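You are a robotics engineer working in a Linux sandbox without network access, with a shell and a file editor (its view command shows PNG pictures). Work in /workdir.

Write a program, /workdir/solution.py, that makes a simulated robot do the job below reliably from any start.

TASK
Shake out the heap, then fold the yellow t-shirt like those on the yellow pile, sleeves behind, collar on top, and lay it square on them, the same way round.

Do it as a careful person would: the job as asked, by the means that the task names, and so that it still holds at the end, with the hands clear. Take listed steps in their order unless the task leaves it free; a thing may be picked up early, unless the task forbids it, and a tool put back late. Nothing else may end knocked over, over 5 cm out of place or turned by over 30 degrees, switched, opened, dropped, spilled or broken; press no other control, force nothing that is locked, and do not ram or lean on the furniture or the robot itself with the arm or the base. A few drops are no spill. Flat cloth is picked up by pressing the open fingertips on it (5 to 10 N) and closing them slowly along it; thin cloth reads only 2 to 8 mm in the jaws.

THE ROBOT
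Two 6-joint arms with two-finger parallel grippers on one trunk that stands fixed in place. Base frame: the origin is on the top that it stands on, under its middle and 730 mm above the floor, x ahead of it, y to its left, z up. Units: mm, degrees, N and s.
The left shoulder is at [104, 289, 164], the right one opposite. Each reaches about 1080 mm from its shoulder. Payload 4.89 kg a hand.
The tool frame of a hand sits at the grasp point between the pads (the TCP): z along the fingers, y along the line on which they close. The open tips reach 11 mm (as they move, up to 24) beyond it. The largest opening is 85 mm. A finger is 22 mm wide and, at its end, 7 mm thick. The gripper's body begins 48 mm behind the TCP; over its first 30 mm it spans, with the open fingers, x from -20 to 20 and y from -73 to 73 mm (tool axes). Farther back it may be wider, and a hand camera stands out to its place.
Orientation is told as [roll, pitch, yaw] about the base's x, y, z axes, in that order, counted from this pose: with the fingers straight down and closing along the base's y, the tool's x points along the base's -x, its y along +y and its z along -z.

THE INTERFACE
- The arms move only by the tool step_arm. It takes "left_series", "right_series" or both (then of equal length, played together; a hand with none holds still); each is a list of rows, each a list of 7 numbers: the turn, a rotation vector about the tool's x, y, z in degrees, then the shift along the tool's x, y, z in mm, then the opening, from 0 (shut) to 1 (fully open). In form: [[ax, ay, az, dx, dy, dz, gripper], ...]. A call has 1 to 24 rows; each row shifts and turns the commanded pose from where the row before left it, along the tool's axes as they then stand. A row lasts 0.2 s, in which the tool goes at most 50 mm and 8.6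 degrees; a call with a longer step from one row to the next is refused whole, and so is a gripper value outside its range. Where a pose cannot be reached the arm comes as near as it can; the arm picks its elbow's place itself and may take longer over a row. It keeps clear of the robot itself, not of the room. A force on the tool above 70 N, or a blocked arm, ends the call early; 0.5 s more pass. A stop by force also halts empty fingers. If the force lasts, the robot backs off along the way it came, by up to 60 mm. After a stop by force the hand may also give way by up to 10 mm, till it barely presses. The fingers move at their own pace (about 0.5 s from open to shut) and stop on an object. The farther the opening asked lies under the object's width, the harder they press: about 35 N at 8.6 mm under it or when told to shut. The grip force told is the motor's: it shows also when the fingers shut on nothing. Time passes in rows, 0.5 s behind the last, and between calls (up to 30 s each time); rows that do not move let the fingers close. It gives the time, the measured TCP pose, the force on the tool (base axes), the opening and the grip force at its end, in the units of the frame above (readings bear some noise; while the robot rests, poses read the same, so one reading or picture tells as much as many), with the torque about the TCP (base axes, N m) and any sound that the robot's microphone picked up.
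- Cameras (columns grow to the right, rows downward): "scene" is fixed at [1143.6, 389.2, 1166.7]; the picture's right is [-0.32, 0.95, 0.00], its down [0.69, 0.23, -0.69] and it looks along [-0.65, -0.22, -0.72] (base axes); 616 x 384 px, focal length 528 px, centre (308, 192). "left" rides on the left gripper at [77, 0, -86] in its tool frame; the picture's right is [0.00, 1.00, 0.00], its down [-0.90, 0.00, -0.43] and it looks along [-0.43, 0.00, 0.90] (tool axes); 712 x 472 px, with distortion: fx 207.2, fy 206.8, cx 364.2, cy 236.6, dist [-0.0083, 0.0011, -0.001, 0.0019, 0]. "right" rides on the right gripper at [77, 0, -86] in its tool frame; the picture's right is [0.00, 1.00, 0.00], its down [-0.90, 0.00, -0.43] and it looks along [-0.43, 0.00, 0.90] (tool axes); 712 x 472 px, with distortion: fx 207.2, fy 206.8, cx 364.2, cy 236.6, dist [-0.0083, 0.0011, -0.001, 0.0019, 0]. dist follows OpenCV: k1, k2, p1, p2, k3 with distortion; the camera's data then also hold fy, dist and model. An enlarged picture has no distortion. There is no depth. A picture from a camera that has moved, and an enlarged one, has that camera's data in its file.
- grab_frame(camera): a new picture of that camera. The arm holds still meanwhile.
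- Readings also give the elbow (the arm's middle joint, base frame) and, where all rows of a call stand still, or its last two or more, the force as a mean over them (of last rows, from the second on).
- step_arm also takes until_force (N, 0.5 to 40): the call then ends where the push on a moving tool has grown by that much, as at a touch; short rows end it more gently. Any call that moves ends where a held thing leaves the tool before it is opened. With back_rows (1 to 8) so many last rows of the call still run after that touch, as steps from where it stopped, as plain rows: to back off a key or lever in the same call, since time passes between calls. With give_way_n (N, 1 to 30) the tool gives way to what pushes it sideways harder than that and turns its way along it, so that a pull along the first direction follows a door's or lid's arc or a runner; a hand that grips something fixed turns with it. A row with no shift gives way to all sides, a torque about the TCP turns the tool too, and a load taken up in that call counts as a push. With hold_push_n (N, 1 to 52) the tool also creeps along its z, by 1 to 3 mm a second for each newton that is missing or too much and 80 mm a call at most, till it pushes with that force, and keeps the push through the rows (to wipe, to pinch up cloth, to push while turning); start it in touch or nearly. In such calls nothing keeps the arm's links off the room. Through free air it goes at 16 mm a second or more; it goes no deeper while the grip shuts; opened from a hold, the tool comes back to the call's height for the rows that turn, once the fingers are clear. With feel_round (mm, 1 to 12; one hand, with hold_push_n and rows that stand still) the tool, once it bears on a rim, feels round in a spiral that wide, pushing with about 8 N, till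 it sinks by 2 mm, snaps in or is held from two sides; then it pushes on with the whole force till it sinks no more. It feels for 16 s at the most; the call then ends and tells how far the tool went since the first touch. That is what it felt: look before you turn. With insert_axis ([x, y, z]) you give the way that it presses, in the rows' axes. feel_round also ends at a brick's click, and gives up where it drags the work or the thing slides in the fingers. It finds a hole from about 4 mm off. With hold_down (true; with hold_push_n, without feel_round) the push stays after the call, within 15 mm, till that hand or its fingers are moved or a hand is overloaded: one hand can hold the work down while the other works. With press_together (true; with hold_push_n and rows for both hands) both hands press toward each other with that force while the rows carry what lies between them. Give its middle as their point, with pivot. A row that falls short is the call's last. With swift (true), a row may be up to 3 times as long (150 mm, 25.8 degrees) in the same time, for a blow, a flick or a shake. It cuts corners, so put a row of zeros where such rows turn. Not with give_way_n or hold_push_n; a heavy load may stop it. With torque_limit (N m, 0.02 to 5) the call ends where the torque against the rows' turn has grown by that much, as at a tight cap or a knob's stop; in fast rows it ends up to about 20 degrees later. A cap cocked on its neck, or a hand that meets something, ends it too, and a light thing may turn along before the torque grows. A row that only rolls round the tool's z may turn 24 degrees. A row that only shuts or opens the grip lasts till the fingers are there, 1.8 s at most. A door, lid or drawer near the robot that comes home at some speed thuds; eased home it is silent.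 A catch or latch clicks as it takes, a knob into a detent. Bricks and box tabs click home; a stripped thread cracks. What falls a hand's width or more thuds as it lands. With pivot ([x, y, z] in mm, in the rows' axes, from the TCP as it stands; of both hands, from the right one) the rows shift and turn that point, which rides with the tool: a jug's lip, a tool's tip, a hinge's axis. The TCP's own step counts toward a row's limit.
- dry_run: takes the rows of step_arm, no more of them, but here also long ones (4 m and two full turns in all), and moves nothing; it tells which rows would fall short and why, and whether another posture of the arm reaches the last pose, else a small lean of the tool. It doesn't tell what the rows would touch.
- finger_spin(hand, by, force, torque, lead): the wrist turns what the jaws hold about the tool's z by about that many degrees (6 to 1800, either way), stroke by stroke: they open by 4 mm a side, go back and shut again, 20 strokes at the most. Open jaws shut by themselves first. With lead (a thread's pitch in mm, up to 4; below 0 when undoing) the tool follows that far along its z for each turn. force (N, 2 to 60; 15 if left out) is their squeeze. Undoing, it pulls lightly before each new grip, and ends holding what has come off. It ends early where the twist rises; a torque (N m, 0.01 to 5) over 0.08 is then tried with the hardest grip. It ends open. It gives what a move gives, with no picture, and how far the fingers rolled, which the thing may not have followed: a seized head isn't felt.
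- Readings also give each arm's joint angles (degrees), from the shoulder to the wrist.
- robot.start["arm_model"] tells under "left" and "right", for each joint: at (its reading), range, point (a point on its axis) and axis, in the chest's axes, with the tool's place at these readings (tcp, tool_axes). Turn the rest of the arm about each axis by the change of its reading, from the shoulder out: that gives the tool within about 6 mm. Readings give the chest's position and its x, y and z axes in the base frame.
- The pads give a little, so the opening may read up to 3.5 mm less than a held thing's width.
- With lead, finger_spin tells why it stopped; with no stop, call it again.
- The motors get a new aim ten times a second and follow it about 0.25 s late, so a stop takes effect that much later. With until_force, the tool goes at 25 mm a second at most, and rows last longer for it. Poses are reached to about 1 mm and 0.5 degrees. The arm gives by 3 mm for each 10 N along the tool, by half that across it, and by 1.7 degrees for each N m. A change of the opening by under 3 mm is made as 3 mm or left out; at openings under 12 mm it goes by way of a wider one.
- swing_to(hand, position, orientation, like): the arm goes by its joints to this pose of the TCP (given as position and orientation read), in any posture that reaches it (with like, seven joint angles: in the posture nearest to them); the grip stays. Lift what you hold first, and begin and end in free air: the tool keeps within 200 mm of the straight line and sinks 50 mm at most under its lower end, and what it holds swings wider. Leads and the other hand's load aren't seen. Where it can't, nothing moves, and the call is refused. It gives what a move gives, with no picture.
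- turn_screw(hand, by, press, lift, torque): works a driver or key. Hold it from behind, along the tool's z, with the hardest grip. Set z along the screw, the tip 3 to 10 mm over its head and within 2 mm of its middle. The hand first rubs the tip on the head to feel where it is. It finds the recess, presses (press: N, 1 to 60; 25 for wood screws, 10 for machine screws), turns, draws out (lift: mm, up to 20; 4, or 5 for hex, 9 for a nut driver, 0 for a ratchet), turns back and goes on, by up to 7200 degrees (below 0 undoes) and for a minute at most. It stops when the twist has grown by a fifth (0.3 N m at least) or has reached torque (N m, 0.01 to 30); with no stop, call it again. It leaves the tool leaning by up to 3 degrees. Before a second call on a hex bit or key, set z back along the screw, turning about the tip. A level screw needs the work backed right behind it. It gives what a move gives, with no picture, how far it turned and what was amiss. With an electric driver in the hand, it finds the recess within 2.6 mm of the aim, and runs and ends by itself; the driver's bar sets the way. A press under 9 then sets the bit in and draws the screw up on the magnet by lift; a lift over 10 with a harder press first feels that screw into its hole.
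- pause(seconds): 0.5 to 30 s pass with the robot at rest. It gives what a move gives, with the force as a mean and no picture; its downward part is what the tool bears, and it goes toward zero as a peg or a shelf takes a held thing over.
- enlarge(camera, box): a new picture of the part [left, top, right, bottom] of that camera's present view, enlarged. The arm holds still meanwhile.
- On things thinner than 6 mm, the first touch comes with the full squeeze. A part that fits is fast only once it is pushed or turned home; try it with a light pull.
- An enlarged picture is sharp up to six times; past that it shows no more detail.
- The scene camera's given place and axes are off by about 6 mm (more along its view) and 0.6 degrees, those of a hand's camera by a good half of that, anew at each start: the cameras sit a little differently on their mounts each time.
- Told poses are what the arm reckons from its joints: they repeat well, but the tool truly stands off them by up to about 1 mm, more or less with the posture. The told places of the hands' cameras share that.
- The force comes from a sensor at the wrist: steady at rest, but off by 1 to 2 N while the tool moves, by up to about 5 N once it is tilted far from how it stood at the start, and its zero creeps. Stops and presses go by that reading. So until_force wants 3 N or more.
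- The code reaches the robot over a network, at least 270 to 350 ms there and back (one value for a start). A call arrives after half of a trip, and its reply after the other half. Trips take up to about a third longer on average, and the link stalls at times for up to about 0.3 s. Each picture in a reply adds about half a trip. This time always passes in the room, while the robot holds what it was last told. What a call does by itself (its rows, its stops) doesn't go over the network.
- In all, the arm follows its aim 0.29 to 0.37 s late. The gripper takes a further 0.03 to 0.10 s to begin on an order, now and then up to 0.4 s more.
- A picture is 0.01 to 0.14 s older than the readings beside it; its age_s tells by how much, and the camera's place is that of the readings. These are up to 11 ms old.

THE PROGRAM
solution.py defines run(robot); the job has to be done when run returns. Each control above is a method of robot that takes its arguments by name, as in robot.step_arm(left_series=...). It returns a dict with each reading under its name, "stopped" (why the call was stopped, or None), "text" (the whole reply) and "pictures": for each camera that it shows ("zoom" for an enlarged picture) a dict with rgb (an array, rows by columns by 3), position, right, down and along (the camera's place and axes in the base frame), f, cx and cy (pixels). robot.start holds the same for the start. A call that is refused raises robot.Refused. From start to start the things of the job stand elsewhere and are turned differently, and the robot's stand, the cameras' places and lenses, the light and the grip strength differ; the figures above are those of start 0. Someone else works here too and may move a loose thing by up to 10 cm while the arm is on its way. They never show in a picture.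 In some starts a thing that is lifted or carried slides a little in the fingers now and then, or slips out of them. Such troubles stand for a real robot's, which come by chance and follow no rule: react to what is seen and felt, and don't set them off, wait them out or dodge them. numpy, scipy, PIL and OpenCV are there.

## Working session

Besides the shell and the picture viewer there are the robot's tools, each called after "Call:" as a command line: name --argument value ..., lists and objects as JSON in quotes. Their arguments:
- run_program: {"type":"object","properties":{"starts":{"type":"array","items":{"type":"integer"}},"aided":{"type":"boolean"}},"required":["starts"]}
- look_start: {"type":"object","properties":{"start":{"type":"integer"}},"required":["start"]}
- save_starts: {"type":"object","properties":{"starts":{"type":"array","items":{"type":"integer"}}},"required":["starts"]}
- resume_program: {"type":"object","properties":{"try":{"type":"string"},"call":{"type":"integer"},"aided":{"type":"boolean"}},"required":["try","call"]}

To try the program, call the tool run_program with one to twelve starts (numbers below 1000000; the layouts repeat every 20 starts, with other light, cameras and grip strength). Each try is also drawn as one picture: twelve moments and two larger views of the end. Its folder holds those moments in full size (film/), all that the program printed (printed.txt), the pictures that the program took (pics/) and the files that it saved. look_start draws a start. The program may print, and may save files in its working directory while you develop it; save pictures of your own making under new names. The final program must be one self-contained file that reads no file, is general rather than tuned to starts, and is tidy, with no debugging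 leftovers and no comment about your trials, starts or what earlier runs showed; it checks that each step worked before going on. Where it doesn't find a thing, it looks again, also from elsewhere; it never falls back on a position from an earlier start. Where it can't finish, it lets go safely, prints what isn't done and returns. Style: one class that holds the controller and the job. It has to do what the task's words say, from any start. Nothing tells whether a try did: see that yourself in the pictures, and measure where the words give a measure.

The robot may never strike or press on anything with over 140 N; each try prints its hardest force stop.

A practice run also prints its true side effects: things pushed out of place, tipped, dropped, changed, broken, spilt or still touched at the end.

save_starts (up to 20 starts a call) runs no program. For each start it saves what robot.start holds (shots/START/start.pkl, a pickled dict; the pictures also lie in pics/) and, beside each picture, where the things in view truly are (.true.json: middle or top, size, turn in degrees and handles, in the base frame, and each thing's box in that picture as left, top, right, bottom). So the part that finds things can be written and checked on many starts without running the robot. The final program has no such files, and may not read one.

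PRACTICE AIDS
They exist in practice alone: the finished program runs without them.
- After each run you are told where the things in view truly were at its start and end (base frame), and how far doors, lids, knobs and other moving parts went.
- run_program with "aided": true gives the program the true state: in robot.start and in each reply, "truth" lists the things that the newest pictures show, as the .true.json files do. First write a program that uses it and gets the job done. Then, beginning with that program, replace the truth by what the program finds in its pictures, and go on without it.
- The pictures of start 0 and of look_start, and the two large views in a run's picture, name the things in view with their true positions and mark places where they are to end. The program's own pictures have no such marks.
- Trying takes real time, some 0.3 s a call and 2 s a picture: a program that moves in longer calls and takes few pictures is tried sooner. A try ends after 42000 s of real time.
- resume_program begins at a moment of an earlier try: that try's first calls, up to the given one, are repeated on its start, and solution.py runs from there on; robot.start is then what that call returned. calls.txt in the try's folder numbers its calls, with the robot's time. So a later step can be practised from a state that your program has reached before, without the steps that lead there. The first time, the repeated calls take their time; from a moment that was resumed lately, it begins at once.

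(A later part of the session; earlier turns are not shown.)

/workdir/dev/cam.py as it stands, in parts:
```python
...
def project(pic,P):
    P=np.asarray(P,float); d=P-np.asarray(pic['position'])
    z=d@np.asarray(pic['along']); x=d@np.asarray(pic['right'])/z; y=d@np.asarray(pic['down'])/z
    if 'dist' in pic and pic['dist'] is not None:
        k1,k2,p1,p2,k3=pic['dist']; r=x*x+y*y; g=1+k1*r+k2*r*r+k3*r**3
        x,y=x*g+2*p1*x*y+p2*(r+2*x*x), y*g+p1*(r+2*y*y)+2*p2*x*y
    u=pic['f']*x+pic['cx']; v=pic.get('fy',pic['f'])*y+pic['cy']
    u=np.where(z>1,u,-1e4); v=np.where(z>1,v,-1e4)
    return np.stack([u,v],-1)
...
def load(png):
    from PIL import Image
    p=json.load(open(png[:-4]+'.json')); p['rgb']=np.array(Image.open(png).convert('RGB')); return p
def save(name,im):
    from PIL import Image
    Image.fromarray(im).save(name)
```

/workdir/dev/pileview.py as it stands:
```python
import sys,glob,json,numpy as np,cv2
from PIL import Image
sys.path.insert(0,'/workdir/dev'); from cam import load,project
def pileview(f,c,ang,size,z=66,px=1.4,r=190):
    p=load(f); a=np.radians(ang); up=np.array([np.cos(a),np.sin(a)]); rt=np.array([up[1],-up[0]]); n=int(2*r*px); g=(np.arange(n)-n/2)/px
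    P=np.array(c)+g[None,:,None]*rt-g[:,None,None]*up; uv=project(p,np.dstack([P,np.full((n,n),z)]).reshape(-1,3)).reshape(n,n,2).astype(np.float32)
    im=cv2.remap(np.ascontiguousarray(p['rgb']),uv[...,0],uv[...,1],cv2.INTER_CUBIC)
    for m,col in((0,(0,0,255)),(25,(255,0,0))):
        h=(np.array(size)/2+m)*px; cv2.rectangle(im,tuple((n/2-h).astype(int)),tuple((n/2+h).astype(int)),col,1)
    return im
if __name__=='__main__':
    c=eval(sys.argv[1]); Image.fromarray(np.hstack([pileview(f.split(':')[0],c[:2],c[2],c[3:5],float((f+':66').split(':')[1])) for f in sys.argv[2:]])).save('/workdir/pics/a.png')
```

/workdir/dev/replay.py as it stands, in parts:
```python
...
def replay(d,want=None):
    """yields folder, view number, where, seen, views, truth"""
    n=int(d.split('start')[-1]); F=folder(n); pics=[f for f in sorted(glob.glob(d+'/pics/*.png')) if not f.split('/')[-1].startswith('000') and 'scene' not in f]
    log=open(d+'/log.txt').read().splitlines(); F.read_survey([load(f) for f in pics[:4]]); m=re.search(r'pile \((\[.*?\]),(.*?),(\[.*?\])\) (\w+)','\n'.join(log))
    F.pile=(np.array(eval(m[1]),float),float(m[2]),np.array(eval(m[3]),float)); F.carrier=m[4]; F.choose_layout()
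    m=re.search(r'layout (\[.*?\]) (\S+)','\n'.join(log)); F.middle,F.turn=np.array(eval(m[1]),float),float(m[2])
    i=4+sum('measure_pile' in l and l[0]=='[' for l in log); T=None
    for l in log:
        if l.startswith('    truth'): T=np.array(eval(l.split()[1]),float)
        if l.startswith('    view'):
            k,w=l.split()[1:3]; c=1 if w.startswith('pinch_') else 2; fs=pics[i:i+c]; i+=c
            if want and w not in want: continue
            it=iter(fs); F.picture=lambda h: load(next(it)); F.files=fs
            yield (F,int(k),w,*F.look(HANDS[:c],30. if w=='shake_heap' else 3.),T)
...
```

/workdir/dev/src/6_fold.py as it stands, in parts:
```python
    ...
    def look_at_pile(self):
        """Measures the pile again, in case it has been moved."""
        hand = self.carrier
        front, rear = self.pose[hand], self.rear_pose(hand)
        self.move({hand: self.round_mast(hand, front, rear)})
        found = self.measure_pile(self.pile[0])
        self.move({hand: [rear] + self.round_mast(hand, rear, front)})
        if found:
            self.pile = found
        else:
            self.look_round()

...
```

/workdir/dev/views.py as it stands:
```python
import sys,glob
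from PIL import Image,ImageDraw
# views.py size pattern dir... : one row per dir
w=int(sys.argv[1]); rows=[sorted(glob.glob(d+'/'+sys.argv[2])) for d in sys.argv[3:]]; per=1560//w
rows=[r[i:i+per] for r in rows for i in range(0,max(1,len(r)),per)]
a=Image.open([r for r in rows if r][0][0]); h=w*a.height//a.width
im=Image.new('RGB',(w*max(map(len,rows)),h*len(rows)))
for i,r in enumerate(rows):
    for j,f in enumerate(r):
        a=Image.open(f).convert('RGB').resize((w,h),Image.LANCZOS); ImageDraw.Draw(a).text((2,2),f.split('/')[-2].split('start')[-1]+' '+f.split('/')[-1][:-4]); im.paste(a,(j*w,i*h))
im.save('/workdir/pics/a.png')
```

Call:
run_program --starts '[3,5,6,7,8,10]' --aided true

```text
start 3: the program ran to its end; ended at 227 s after 103 calls; force stops 0; side effects: none; picture: runs/017_start3/film.png
truly, at the start (base frame, mm): yellow band t-shirt middle [386.0, 165.0, 35.0], its own corners (two of the hem, then the upper outer ends) [[318.0, 121.0, 2.0], [369.0, 181.0, 1.0], [457.0, 94.0, 1.0], [294.0, 189.0, 3.0]], the middle of its top edge [492.0, 176.0, 2.0], 17% lying open
truly, at the end (base frame, mm): yellow band t-shirt middle [-376.0, -129.0, 61.0], its own corners (two of the hem, then the upper outer ends) [[-236.0, -168.0, 59.0], [-308.0, -237.0, 60.0], [-308.0, -136.0, 73.0], [-330.0, -93.0, 60.0]], the middle of its top edge [-321.0, -222.0, 61.0], 29% lying open; folded yellow band t-shirt middle [-384.0, -147.0, 40.0], turned -141.0 degrees; folded yellow band t-shirt middle [-388.0, -147.0, 19.0], turned -143.0 degrees; shirt board middle [-386.0, -151.0, 5.0], turned -142.0 degrees

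start 5: the program ran to its end; ended at 149 s after 68 calls; force stops 0; side effects: none; picture: runs/017_start5/film.png
truly, at the start (base frame, mm): yellow band t-shirt middle [279.0, 225.0, 35.0], its own corners (two of the hem, then the upper outer ends) [[232.0, 159.0, 2.0], [257.0, 233.0, 1.0], [371.0, 186.0, 1.0], [185.0, 213.0, 3.0]], the middle of its top edge [373.0, 275.0, 2.0], 17% lying open
truly, at the end (base frame, mm): yellow band t-shirt middle [165.0, 13.0, 10.0], its own corners (two of the hem, then the upper outer ends) [[163.0, -253.0, 8.0], [324.0, -152.0, 3.0], [110.0, 138.0, 35.0], [254.0, 131.0, 9.0]], the middle of its top edge [162.0, 220.0, 6.0], 45% lying open

start 6: the program ran to its end; ended at 148 s after 69 calls; force stops 0; side effects: none; picture: runs/017_start6/film.png
truly, at the start (base frame, mm): yellow band t-shirt middle [298.0, 10.0, 35.0], its own corners (two of the hem, then the upper outer ends) [[224.0, -24.0, 2.0], [283.0, 28.0, 1.0], [358.0, -70.0, 1.0], [211.0, 46.0, 3.0]], the middle of its top edge [404.0, 6.0, 2.0], 17% lying open
truly, at the end (base frame, mm): yellow band t-shirt middle [184.0, -18.0, 10.0], its own corners (two of the hem, then the upper outer ends) [[232.0, -255.0, 5.0], [174.0, -270.0, 8.0], [287.0, 104.0, 4.0], [167.0, 75.0, 24.0]], the middle of its top edge [197.0, 202.0, 11.0], 41% lying open

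start 7: the program ran to its end; ended at 221 s after 109 calls; force stops 0; side effects: none; picture: runs/017_start7/film.png
truly, at the start (base frame, mm): yellow band t-shirt middle [180.0, -155.0, 35.0], its own corners (two of the hem, then the upper outer ends) [[110.0, -115.0, 2.0], [186.0, -133.0, 1.0], [150.0, -251.0, 1.0], [159.0, -63.0, 3.0]], the middle of its top edge [239.0, -244.0, 2.0], 17% lying open
truly, at the end (base frame, mm): yellow band t-shirt middle [-218.0, 502.0, 60.0], its own corners (two of the hem, then the upper outer ends) [[-269.0, 380.0, 33.0], [-332.0, 429.0, 44.0], [-230.0, 444.0, 69.0], [-241.0, 461.0, 55.0]], the middle of its top edge [-311.0, 470.0, 63.0], 29% lying open; folded yellow band t-shirt middle [-207.0, 511.0, 40.0], turned 137.0 degrees; shirt board middle [-211.0, 515.0, 5.0], turned 136.0 degrees; orange cloth middle [-519.0, 350.0, 19.0], its own corners [[-476.0, 441.0, 1.0], [-558.0, 422.0, 1.0], [-513.0, 306.0, 23.0], [-464.0, 366.0, 1.0]], 22% lying open

start 8: the program ran to its end; ended at 16 s after 10 calls; force stops 0; side effects: none; picture: runs/017_start8/film.png
truly, at the start (base frame, mm): yellow band t-shirt middle [390.0, 124.0, 35.0], its own corners (two of the hem, then the upper outer ends) [[328.0, 72.0, 2.0], [371.0, 137.0, 1.0], [469.0, 63.0, 1.0], [296.0, 136.0, 3.0]], the middle of its top edge [493.0, 149.0, 2.0], 17% lying open
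truly, at the end (base frame, mm): yellow band t-shirt middle [390.0, 124.0, 35.0], its own corners (two of the hem, then the upper outer ends) [[328.0, 72.0, 2.0], [371.0, 137.0, 1.0], [469.0, 63.0, 1.0], [296.0, 136.0, 3.0]], the middle of its top edge [493.0, 149.0, 2.0], 17% lying open
STOPPED the pile is not in view

start 10: the program ran to its end; ended at 213 s after 95 calls; force stops 0; side effects: none; picture: runs/017_start10/film.png
truly, at the start (base frame, mm): yellow band t-shirt middle [225.0, 145.0, 35.0], its own corners (two of the hem, then the upper outer ends) [[185.0, 75.0, 2.0], [203.0, 151.0, 1.0], [321.0, 116.0, 1.0], [133.0, 124.0, 3.0]], the middle of its top edge [314.0, 205.0, 2.0], 17% lying open
truly, at the end (base frame, mm): yellow band t-shirt middle [164.0, -4.0, 10.0], its own corners (two of the hem, then the upper outer ends) [[160.0, -259.0, 18.0], [316.0, -162.0, 2.0], [188.0, 85.0, 24.0], [254.0, 125.0, 6.0]], the middle of its top edge [177.0, 212.0, 8.0], 41% lying open
```

```bash
cd /workdir; for n in 3 5 6 7 8 10; do echo "== $n"; grep -v "^\[\|truth\|path\|dry" runs/017_start$n/log.txt | cut -c1-120; grep SHORT runs/017_start$n/log.txt | grep -v spread | cut -c1-200; done; python3 dev/views.py 312 'view*.png' runs/017_start3 runs/017_start7 runs/017_start10
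```

```text
== 3
pile ([-381,-147],-53,[198,222]) right edges 772 608
layout [185,-15] 90
    view 1 shake_heap
    view 2 pinch_end
    view 3 pinch_end
    view 4 pinch_end
    width 496
    view 5 lay_doubled
    match (6,[182,-267],99,0.04)
    width 357
    view 6 fold_sides
    match (13,[244,44],82,0.07)
    crease {l:98 r:36} 16 fits {l:([254,11],92) r:([233,47],82)}
    print False 0
    view 7 fold_sides
    match (2,[165,-14],94,0.06)
    crease {l:-26 r:12} 8 fits {l:([177,-20],104) r:([177,-7],92)}
    view 8 fold_sides
    match (2,[170,-6],92,0.02)
    crease {l:-4 r:0.00} 6 fits {l:([170,-1],92) r:([173,-3],92)}
    print False 0
    crease {l:-4 r:0.00} 6 fits {l:([170,-1],92) r:([173,-3],92)}
    view 9 fold_in_half
    box [177,-12] 92 [187,475]
    view 10 line_up
    box [189,-128] 88 [192,227]
    view 11 tow_to_pile
    box [218,-181] 152 [212,237]
result ([-377,-139],-48,[209,230])
== 5
pile ([-419,-183],-45,[196,223]) right edges 704 612
layout [185,-15] 90
    view 1 shake_heap
    view 2 pinch_end
    view 3 pinch_end
    view 4 pinch_end
    width 518
    view 5 lay_doubled
    match (6,[122,-295],92,0.06)
    width 330
    view 6 fold_sides
    match (4,[192,43],68,0.22)
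    crease {l:98 r:-38} 16 fits {l:([217,-4],80) r:([201,70],62)}
    print True 5328
    view 7 fold_sides
    match (0,[178,-43],94,0.08)
    crease {l:-26 r:0.00} 40 fits {l:([192,-55],100) r:([187,-41],88)}
    print False 0
    view 8 fold_sides
    match (0,[78,-25],112,0.43)
SETBACK the shirt does not lie open
== 6
pile ([-440,-290],-32,[206,232]) right edges 584 692
layout [210,-30] 90
    view 1 shake_heap
    view 2 pinch_end
    view 3 pinch_end
    view 4 pinch_end
    width 507
    view 5 lay_doubled
    match (7,[164,-295],90,0.04)
    width 340
    view 6 fold_sides
    match (7,[208,-59],87,0.11)
    crease {l:74 r:16} 20 fits {l:([230,-82],90) r:([215,-34],81)}
    print False 0
    view 7 fold_sides
    match (0,[194,-39],94,0.10)
    crease {l:-56 r:8} 42 fits {l:([202,-57],106) r:([201,-27],92)}
    view 8 fold_sides
    match (0,[148,-31],87,0.54)
SETBACK the shirt does not lie open
== 7
pile ([-202,514],-133,[201,228]) left edges 612 576
layout [180,-5] 75
    view 1 shake_heap
    view 2 pinch_end
    view 3 pinch_end
    view 4 pinch_end
    width 509
    view 5 lay_doubled
    match (5,[178,-256],100,0.07)
    width 380
    view 6 fold_sides
    match (13,[237,69],86,0.04)
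    crease {l:98 r:50} 14 fits {l:([235,69],86) r:([230,74],86)}
    print False 16
    view 7 fold_sides
    match (2,[168,2],78,0.05)
    crease {l:0.00 r:4} 4 fits {l:([176,-4],81) r:([166,-9],78)}
    view 8 fold_sides
    match (3,[175,12],75,0.05)
    crease {l:12 r:-2.00} 6 fits {l:([176,17],75) r:([166,3],75)}
    print False 0
    crease {l:12 r:-2.00} 6 fits {l:([176,17],75) r:([166,3],75)}
    view 9 fold_in_half
    box [171,0] 75 [192,484]
    view 10 line_up
    box [139,-130] 68 [202,238]
    view 11 tow_to_pile
    box [218,172] 135 [220,244]
result ([-211,509],-135,[205,238])
== 8
STOPPED the pile is not in view
== 10
pile ([-484,-259],-40,[200,225]) right edges 560 624
layout [185,-20] 90
    view 1 shake_heap
    view 2 pinch_end
    view 3 pinch_end
    view 4 pinch_end
    width 487
    view 5 lay_doubled
    match (2,[152,-245],94,0.10)
    view 6 pinch_end
    width 528
    view 7 lay_doubled
    match (5,[202,-315],96,0.24)
    view 8 pinch_end
    width 495
    view 9 lay_doubled
    match (7,[140,-275],90,0.03)
    width 347
    view 10 fold_sides
    match (11,[210,-35],86,0.11)
    crease {l:64 r:70} 12 fits {l:([210,-43],88) r:([207,3],88)}
    print True 5504
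    view 11 fold_sides
    match (0,[166,-43],94,0.16)
    crease {l:-58 r:6} 48 fits {l:([170,-65],106) r:([177,-31],92)}
    print False 0
    view 12 fold_sides
    match (0,[78,-37],112,0.54)
SETBACK the shirt does not lie open
```

View /workdir/pics/a.png

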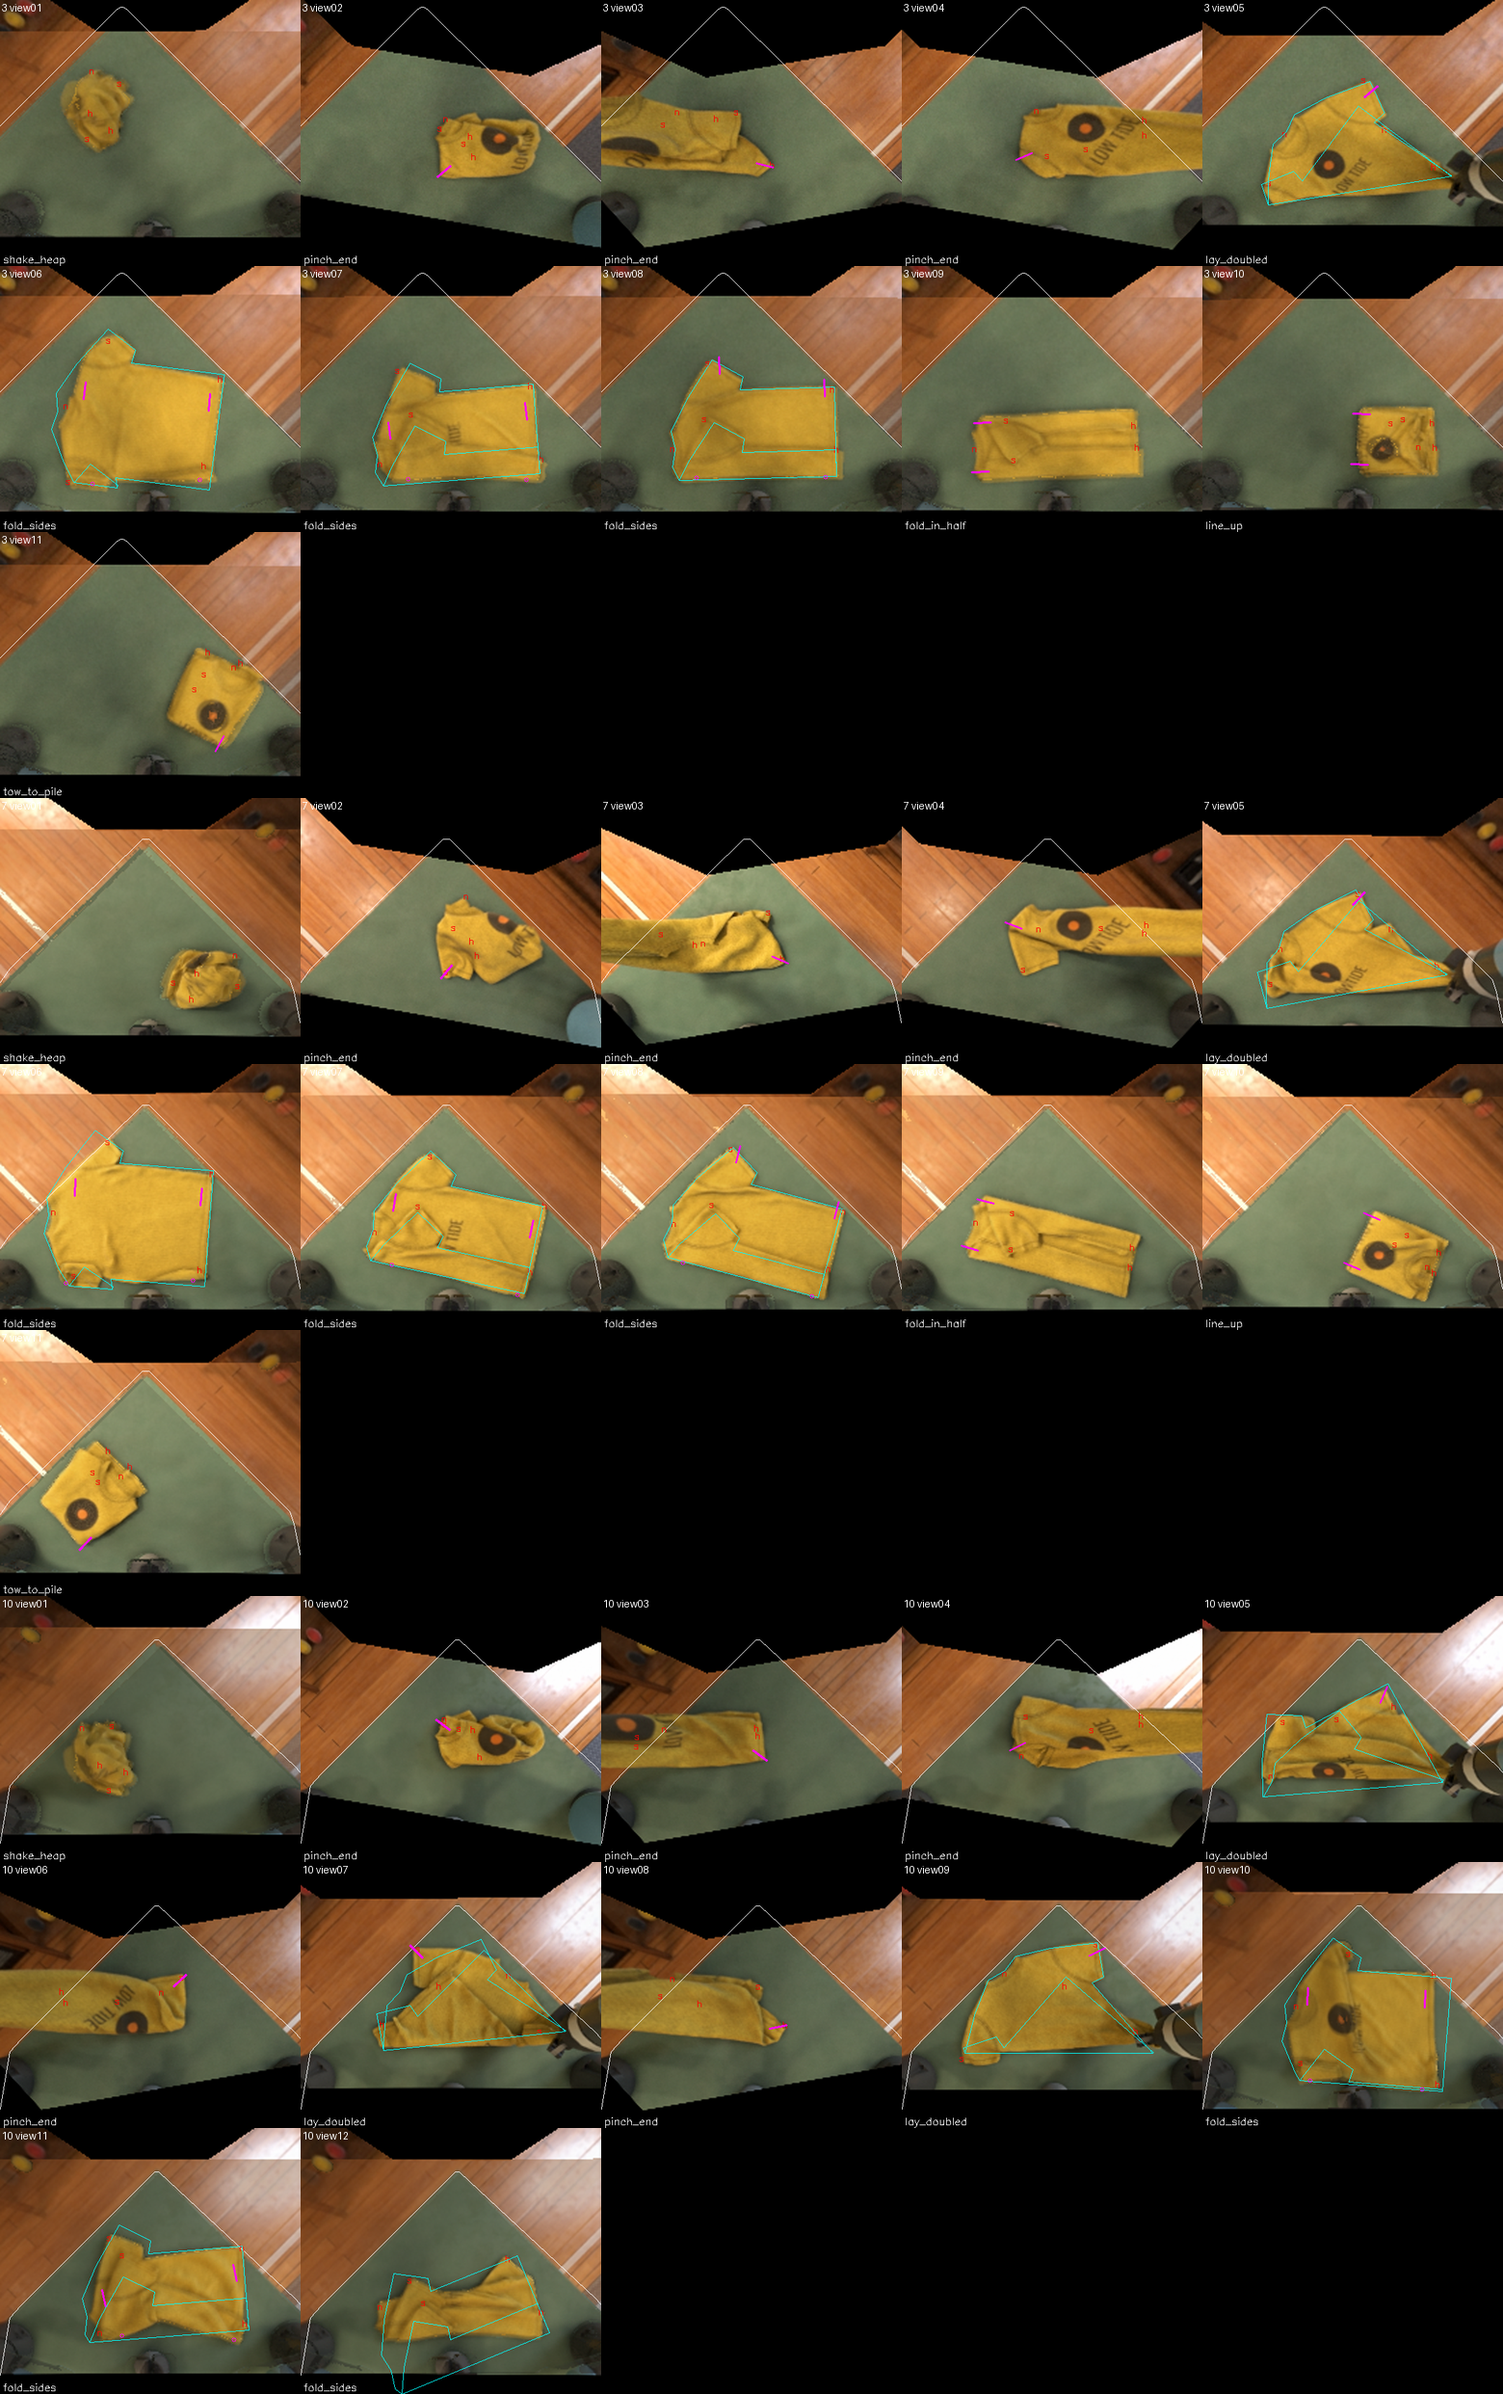

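```bash
cd /workdir; cat > /tmp/v.py <<'EOF'
import sys,glob; sys.path.insert(0,'/workdir/dev')
from PIL import Image
import numpy as np
from pileview import pileview
ims=[]
for n,ks in ((5,(5,6,7,8)),(6,(5,6,7,8)),(10,(9,10,11,12))):
    ims.append(np.hstack([np.array(Image.open(f'/workdir/runs/017_start{n}/view{k:02d}.png').crop((50,40,440,390))) for k in ks]))
row=[]
for n,c in ((3,(-384,-147,-51,198,222)),(7,(-207,511,-133,201,228))):
    f=sorted(glob.glob(f'/workdir/runs/017_start{n}/pics/*.png'))
    for x in f[-2:]: row.append(np.array(Image.fromarray(pileview(x,c[:2],c[2],c[3:5],66)).resize((390,390),Image.LANCZOS)))
ims.append(np.hstack(row)); Image.fromarray(np.vstack(ims)).save('/workdir/pics/a.png')
EOF
python3 /tmp/v.py; grep -h "truth" runs/017_start{5,6,10}/log.txt | tail -30 | cut -c1-120
```

```text
    truth [[232,159,2],[257,233,1],[371,186,1],[185,213,3],[373,275,2]] open 0.17 top 128
    truth [[299,-43,10],[239,-86,28],[331,44,2],[298,-5,1],[226,27,17]] open 0.22 top 63
    truth [[426,-85,9],[270,69,12],[293,279,272],[273,-34,3],[264,223,27]] open 0.3 top 290
    truth [[296,-275,275],[295,-260,2],[375,102,4],[207,-182,10],[274,5,7]] open 0.31 top 288
    truth [[203,-255,100],[348,-42,14],[197,255,6],[425,-103,7],[315,153,2]] open 0.49 top 112
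    truth [[83,-177,17],[235,-206,15],[468,64,3],[103,207,16],[273,219,2]] open 0.71 top 43
    truth [[352,-271,2],[142,-258,16],[283,119,13],[414,112,3],[151,181,2]] open 0.64 top 34
    truth [[163,-253,8],[324,-152,3],[110,138,35],[254,131,9],[162,220,6]] open 0.45 top 35
    truth [[224,-24,2],[283,28,1],[358,-70,1],[211,46,3],[404,6,2]] open 0.17 top 128
    truth [[292,-27,1],[243,-66,28],[327,16,1],[194,-51,1],[387,-27,9]] open 0.24 top 67
    truth [[306,125,3],[178,-49,6],[362,44,12],[319,320,220],[284,198,133]] open 0.31 top 298
    truth [[251,-232,2],[286,-272,279],[282,-120,1],[233,79,20],[248,21,3]] open 0.26 top 287
    truth [[297,-70,2],[192,-246,103],[454,-124,1],[132,242,14],[384,134,2]] open 0.68 top 113
    truth [[333,-291,2],[110,-255,13],[104,139,21],[452,-15,1],[290,143,2]] open 0.75 top 35
    truth [[136,-278,2],[374,-258,2],[399,105,1],[327,74,14],[139,166,6]] open 0.61 top 35
    truth [[232,-255,5],[174,-270,8],[287,104,4],[167,75,24],[197,202,11]] open 0.41 top 33
    truth [[185,75,2],[203,151,1],[321,116,1],[133,124,3],[314,205,2]] open 0.17 top 128
    truth [[308,-61,6],[229,-80,29],[325,22,1],[311,-19,1],[340,23,19]] open 0.21 top 69
    truth [[290,-14,2],[313,-10,4],[289,338,51],[261,340,43],[310,260,273]] open 0.27 top 289
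    truth [[323,-257,230],[347,-255,25],[347,79,10],[307,-113,1],[231,94,2]] open 0.33 top 279
    truth [[232,-222,52],[377,-116,2],[332,208,1],[341,50,1],[173,245,4]] open 0.5 top 102
    truth [[287,253,2],[321,264,255],[291,101,1],[362,-88,1],[318,-28,5]] open 0.31 top 283
    truth [[337,39,6],[223,206,9],[446,100,4],[205,-256,90],[368,-163,4]] open 0.55 top 113
    truth [[222,-94,2],[283,156,4],[307,270,260],[336,-17,13],[358,237,31]] open 0.3 top 286
    truth [[204,-239,91],[335,-33,4],[124,267,1],[460,-125,10],[374,144,4]] open 0.63 top 114
    truth [[48,-244,2],[367,-234,12],[433,17,1],[113,157,20],[278,170,2]] open 0.77 top 33
    truth [[349,-265,5],[126,-271,18],[328,86,13],[378,124,1],[100,153,2]] open 0.58 top 42
    truth [[160,-259,18],[316,-162,2],[188,85,24],[254,125,6],[177,212,8]] open 0.41 top 35
```

View /workdir/pics/a.png

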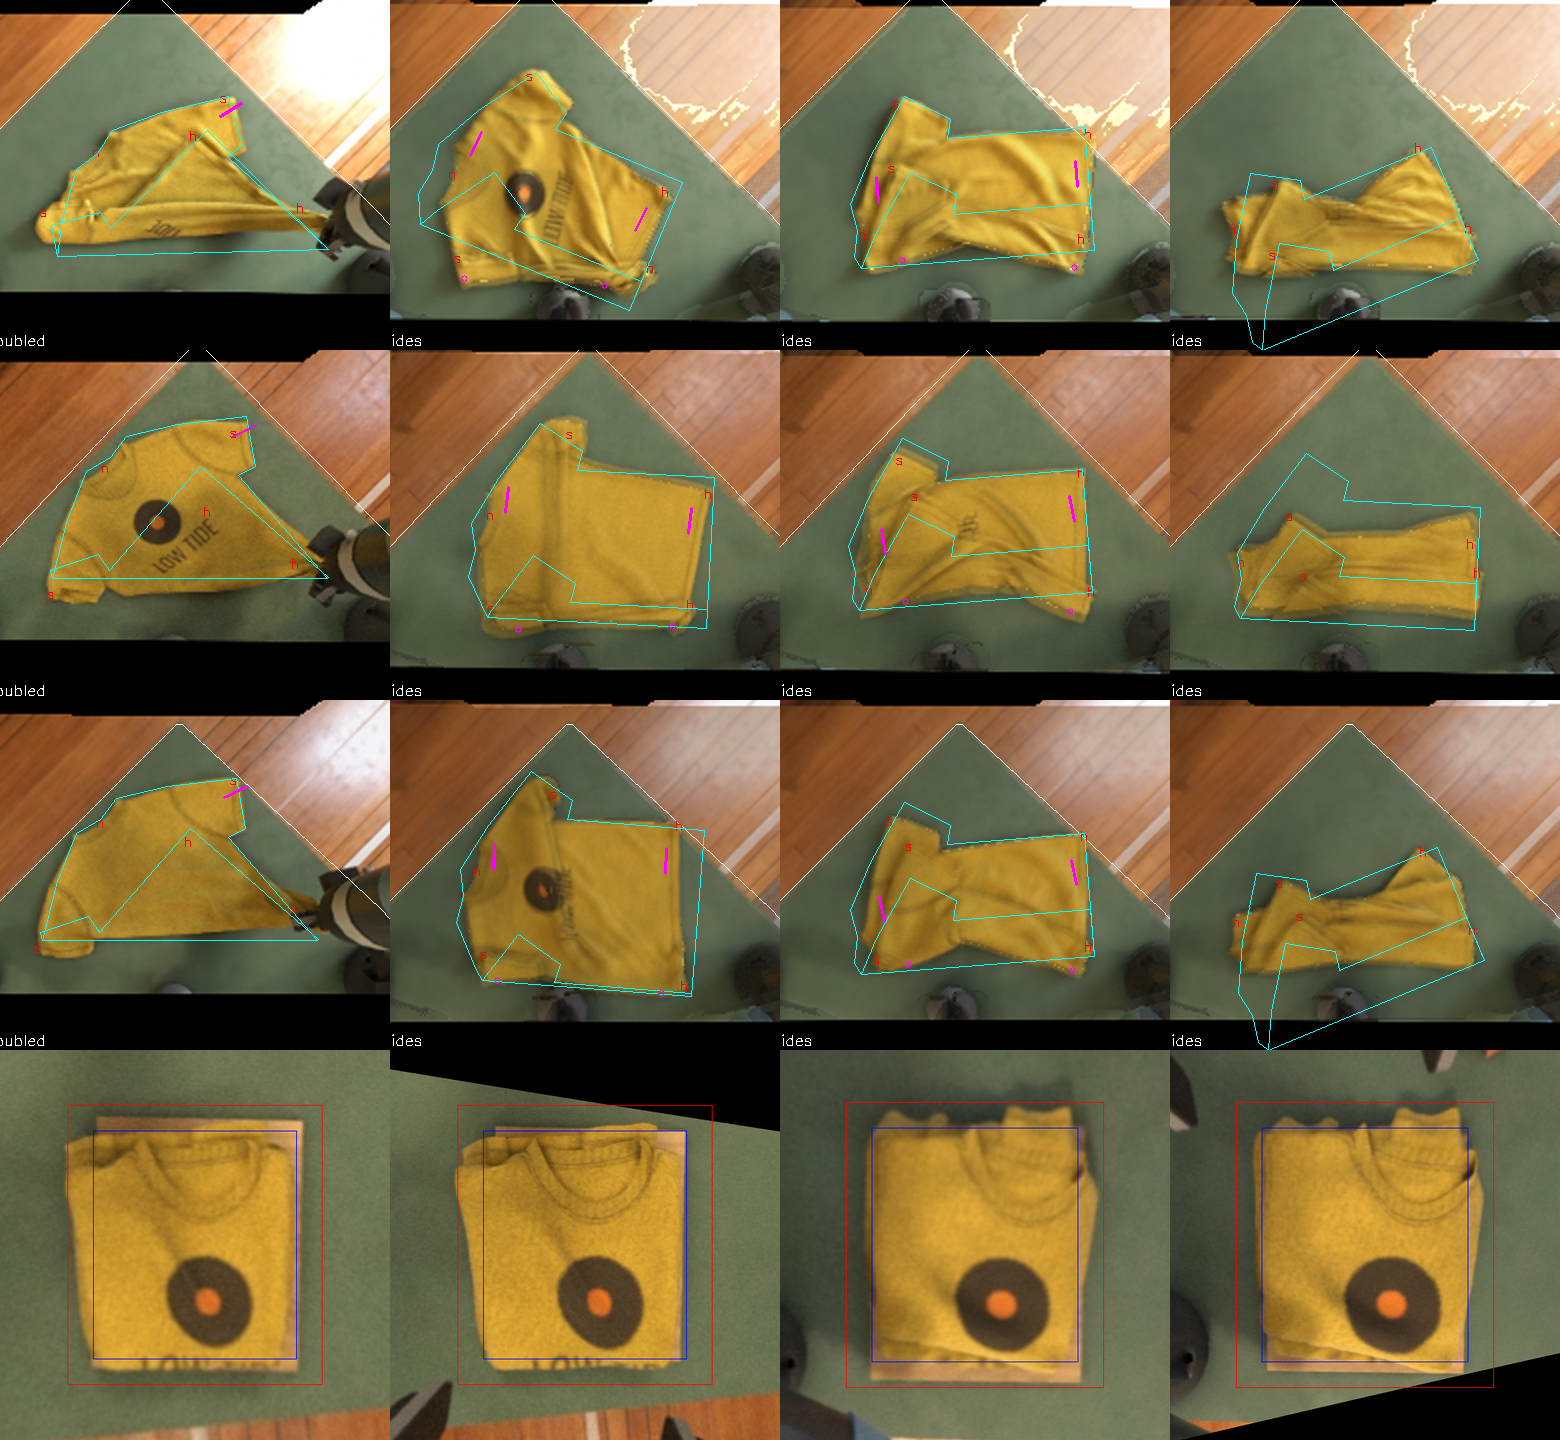

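```bash
cd /workdir; cat > dev/close.py <<'EOF'
# close.py run start... : sharp plan views of the last folding steps, collar up
import sys,glob,re,numpy as np,cv2
sys.path.insert(0,'/workdir/dev')
from PIL import Image
from pileview import pileview
from cam import load
def items(d):
    log=open(d+'/log.txt').read().splitlines(); pics=[f for f in sorted(glob.glob(d+'/pics/*.png')) if not f.split('/')[-1].startswith('000') and 'scene' not in f]
    out=[]; T=None
    for i,l in enumerate(log):
        if l.startswith('    truth'): T=np.array(eval(l.split()[1]),float)
        if l.startswith('    view'):
            w=l.split()[2]; fs=[f for f in pics if f.split('/')[-1][:3] in l.split()[3:]]
            nxt=next((x for x in log[i+1:i+3] if x.startswith('    box') or x.startswith('    match')),None)
            out.append([w,fs,nxt,T])
    if not any(o[1] for o in out):
        k=4+sum('measure_pile' in l and l[0]=='[' for l in log)
        for o in out: c=1 if o[0] in('pinch_end','lay_doubled') else 2; o[1]=pics[k:k+c]; k+=c
    return out,log,pics
def tile(fs,c,ang,z,T,size,W,label):
    f=min(fs,key=lambda f:np.linalg.norm(np.array(load(f)['position'][:2])-c)); im=pileview(f,c,ang,size,z,W/360,180).copy()
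    a=np.radians(ang); up=np.array([np.cos(a),np.sin(a)]); rt=np.array([up[1],-up[0]])
    if T is not None:
        for i,p in enumerate(T): cv2.putText(im,'hhssn'[i],(int(W/2+(p[:2]-c)@rt*W/360)-4,int(W/2-(p[:2]-c)@up*W/360)+4),0,0.5,(255,0,0))
    cv2.putText(im,label,(3,12),0,0.45,(255,255,255)); return cv2.resize(im,(W,W))
if __name__=='__main__':
    rows=[]; W=312
    for n in sys.argv[2:]:
        d=glob.glob(f'/workdir/runs/{sys.argv[1]}_start{n}')[0]; it,log,pics=items(d); row=[]
        m=[re.search(r'pile \((\[.*?\]),(.*?),(\[.*?\])\)',l) for l in log if l.startswith('pile')][-1]; pc,pa,ps=np.array(eval(m[1]),float),float(m[2]),np.array(eval(m[3]),float)
        last={o[0]:o for o in it}
        for w in('fold_sides','fold_in_half','line_up','tow_to_pile'):
            if w not in last or not last[w][2]: continue
            _,fs,l,T=last[w]
            if w=='fold_sides': m=re.search(r'\(\d+,(\[.*?\]),(.*?),',l)
            else: m=re.search(r'box (\[.*?\]) (\S+)',l)
            c,a=np.array(eval(m[1]),float),float(m[2]); u=np.array([np.cos(np.radians(a)),np.sin(np.radians(a))])
            if w=='fold_sides': row.append(tile(fs,c+120*u+70*np.array([u[1],-u[0]]),a,3,T,(0,0),W,f'{n} {w}'))
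            elif w=='fold_in_half': row.append(tile(fs,c+120*u,a,6,T,(200,240),W,w))
            else: row.append(tile(fs,c,a+180,15,T,ps,W,w))
        if any(l.startswith('result') for l in log): row.append(tile(pics[-1:],pc,pa,64,None,ps,W,'pile'))
        rows.append(np.hstack(row+[np.zeros((W,W,3),np.uint8)]*(5-len(row))))
    Image.fromarray(np.vstack(rows)).save('/workdir/pics/a.png')
EOF
python3 dev/close.py 017 3 7; grep -A40 "view 8" runs/017_start3/log.txt | cut -c1-190; grep -A40 "view 8" runs/017_start7/log.txt | cut -c1-190
```

```text
    view 8 fold_sides
    match (2,[170,-6],92,0.02)
    crease {l:-4 r:0.00} 6 fits {l:([170,-1],92) r:([173,-3],92)}
    print False 0
    crease {l:-4 r:0.00} 6 fits {l:([170,-1],92) r:([173,-3],92)}
[2059|152.2] fold_far_side   r[342,-214,2,-88,-1,0] F1 g50.0/0 l[409,96,1,-87,0,0] F1 g50.0/0
[2123|155.0] fold_far_side PINCH  r[319,-214,2,-87,0,0] F7 g3.2/29 l[385,94,2,-88,0,0] F7 g2.7/9
[2201|157.9] fold_far_side   l[154,84,15,-88,-4,-2] F1 g2.7/9 r[245,-218,15,-87,-9,-10] F1 g3.2/29
    dry True
[2248|160.6] fold_far_side   l[104,81,91,-88,-4,-2] F0 g50.0/0 r[195,-219,93,-87,-9,-10] F1 g49.6/0
[2253|162.4] fold_far_side   l[358,189,473,0,-4,0] F0 g85.2/0 r[357,-189,472,0,-4,0] F1 g85.2/0
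    truth [[232,-234,12],[168,-244,7],[249,138,10],[132,115,27],[163,232,2]] open 0.51 top 27
    view 9 fold_in_half
    box [177,-12] 92 [187,475]
   path fold_in_half (-19,both arms,{l:[242,205,24,2,-36,-1,50] r:[97,212,24,2,-24,-1,50]}) 0.1s
   path fold_in_half (-19,both arms,{l:[242,205,24,-178,-36,-1,50] r:[97,212,24,2,-24,-1,50]}) 0.2s
   path fold_in_half (-13,both arms,{l:[242,205,56,2,-36,-1,50] r:[97,212,56,182,-12,0,50]}) 0.2s
   path fold_in_half (3,both arms,{l:[242,205,116,-178,-36,-1,50] r:[97,212,116,182,-24,-1,50]}) 0.2s
    dry False
   path fold_in_half (-19,left arm,{l:[97,212,10,2,-24,-1,50] r:[242,205,10,2,-36,-1,50]}) 0.2s
   path fold_in_half (-13,both arms,{l:[97,212,10,-178,-12,0,50] r:[242,205,10,2,-36,-1,50]}) 0.2s
   path fold_in_half (-20,left arm,{l:[97,212,40,2,-12,0,50] r:[242,205,40,182,-30,-1,50]}) 0.2s
   path fold_in_half (3,both arms,{l:[97,212,10,-178,-24,-1,50] r:[242,205,10,182,-36,-1,50]}) 0.2s
    dry True
[2281|169.5] fold_in_half   l[96,211,5,-178,-24,-1] F5 g50.3/0 r[241,205,7,182,-36,-2] F13 g50.8/2
[2324|172.2] fold_in_half PINCH  l[98,186,8,-178,-24,-1] F13 g4.4/21 r[245,182,11,182,-36,-1] F9 g2.7/12
[2413|177.8] fold_in_half   l[113,-216,17,-178,1,-16] F3 g3.6/33 r[255,-201,18,182,-21,-7] F2 g2.7/11
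    dry False
    dry False
[2466|180.8] fold_in_half   l[113,-216,98,-178,1,-16] F1 g50.0/0 r[253,-200,96,182,-21,-7] F1 g50.0/0
[2479|183.4] fold_in_half   l[357,190,473,0,-4,0] F1 g85.2/0 r[354,-189,474,0,-4,0] F1 g84.8/0
    truth [[240,-227,11],[168,-237,7],[253,-143,16],[241,-109,9],[170,-189,27]] open 0.26 top 56
    view 10 line_up
    box [189,-128] 88 [192,227]
    dry True
[2501|188.6] line_up   l[267,-24,12,-2,-36,1] F1 g50.0/0 r[117,-20,11,-2,-24,1] F2 g50.0/0
[2551|191.3] line_up PINCH  l[265,-48,12,-2,-36,1] F9 g5.6/24 r[117,-44,11,-2,-23,1] F8 g6.5/21
[2652|197.1] line_up   l[405,-199,234,61,-14,-20] F1 g5.3/24 r[332,-329,235,60,-10,-4] F0 g6.0/19
[2710|200.3] line_up   l[171,-65,20,60,-18,-27] F1 g5.6/24 r[97,-196,20,61,4,-11] F1 g6.0/19
    dry True
[2757|203.9] line_up   l[128,-41,95,61,-23,-38] F1 g50.3/0 r[54,-171,98,61,3,-11] F1 g50.3/0
    view 8 fold_sides
    match (3,[175,12],75,0.05)
    crease {l:12 r:-2.00} 6 fits {l:([176,17],75) r:([166,3],75)}
    print False 0
    crease {l:12 r:-2.00} 6 fits {l:([176,17],75) r:([166,3],75)}
[1947|145.0] fold_far_side   r[271,-248,2,77,-1,0] F1 g50.0/0 l[434,42,2,76,0,0] F1 g50.0/0
[2001|147.8] fold_far_side PINCH  r[248,-242,2,76,0,0] F9 g3.6/29 l[412,47,2,76,0,0] F9 g3.2/8
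[2059|150.9] fold_far_side   l[165,105,16,76,0,0] F1 g3.2/8 r[179,-226,16,76,-13,-21] F2 g3.6/29
    dry True
[2113|153.6] fold_far_side   l[117,116,91,76,0,0] F1 g50.4/0 r[131,-214,93,77,-13,-21] F1 g50.0/0
[2123|155.3] fold_far_side   l[360,191,471,0,-4,0] F2 g85.2/0 r[360,-190,472,0,-4,0] F0 g84.8/0
    truth [[162,-230,9],[105,-224,7],[264,119,16],[158,123,21],[237,229,2]] open 0.49 top 29
    view 9 fold_in_half
    box [171,0] 75 [192,484]
    dry False
    dry True
[2163|160.9] fold_in_half   l[296,196,6,-15,-36,9] F7 g50.8/1 r[159,241,4,165,0,0] F1 g50.0/0
[2223|163.7] fold_in_half PINCH  l[291,173,9,-15,-35,9] F13 g3.2/5 r[154,218,4,165,0,0] F7 g3.6/8
[2313|169.3] fold_in_half   l[189,-210,16,-15,-35,-7] F3 g2.8/4 r[48,-182,18,165,1,-21] F2 g2.4/4
[2343|171.4] fold_in_half   l[175,-259,97,-15,-35,-7] F4 g50.8/0 r[35,-231,101,165,1,-21] F1 g50.4/0
[2351|174.1] fold_in_half   l[355,189,472,0,-4,0] F1 g85.2/0 r[358,-190,473,0,-4,0] F0 g85.2/0
    truth [[148,-249,9],[89,-234,7],[199,-155,15],[173,-119,6],[106,-214,17]] open 0.26 top 47
    view 10 line_up
    box [139,-130] 68 [202,238]
    dry True
    dry True
    dry True
   path line_up (-2.69,right mast,{l:[254,-56,64,-22,-33,13,50] r:[108,4,64,158,0,0,50]}) 0.2s
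    dry True
    dry True
    dry True
[2379|181.8] line_up   l[107,3,10,-22,-33,14] F1 g50.4/0 r[254,-57,12,158,-33,13] F4 g50.4/0
[2426|184.5] line_up PINCH  l[97,-20,12,-22,-33,13] F11 g6.4/15 r[245,-79,13,158,-33,13] F8 g6.4/15
[2522|189.7] line_up   l[282,-18,234,44,11,-11] F1 g3.6/29 r[397,93,235,224,-12,-34] F2 g4.8/28
[2591|193.5] line_up   l[95,176,18,44,8,9] F2 g3.6/29 r[208,286,21,224,-23,1] F3 g4.4/29
[2624|195.6] line_up   l[60,212,92,44,8,9] F1 g50.8/0 r[174,322,102,224,-23,1] F1 g50.0/0
[2629|198.7] line_up   l[357,188,472,0,-4,0] F1 g85.2/0 r[360,-190,473,0,-4,0] F0 g84.8/0
    truth [[346,129,11],[300,63,12],[285,171,24],[256,157,5],[272,90,12]] open 0.29 top 37
    view 11 tow_to_pile
    box [218,172] 135 [220,244]
[2637|201.2] tow_to_pile   r[432,-420,328,10,-1,0] F1 g84.8/0
```

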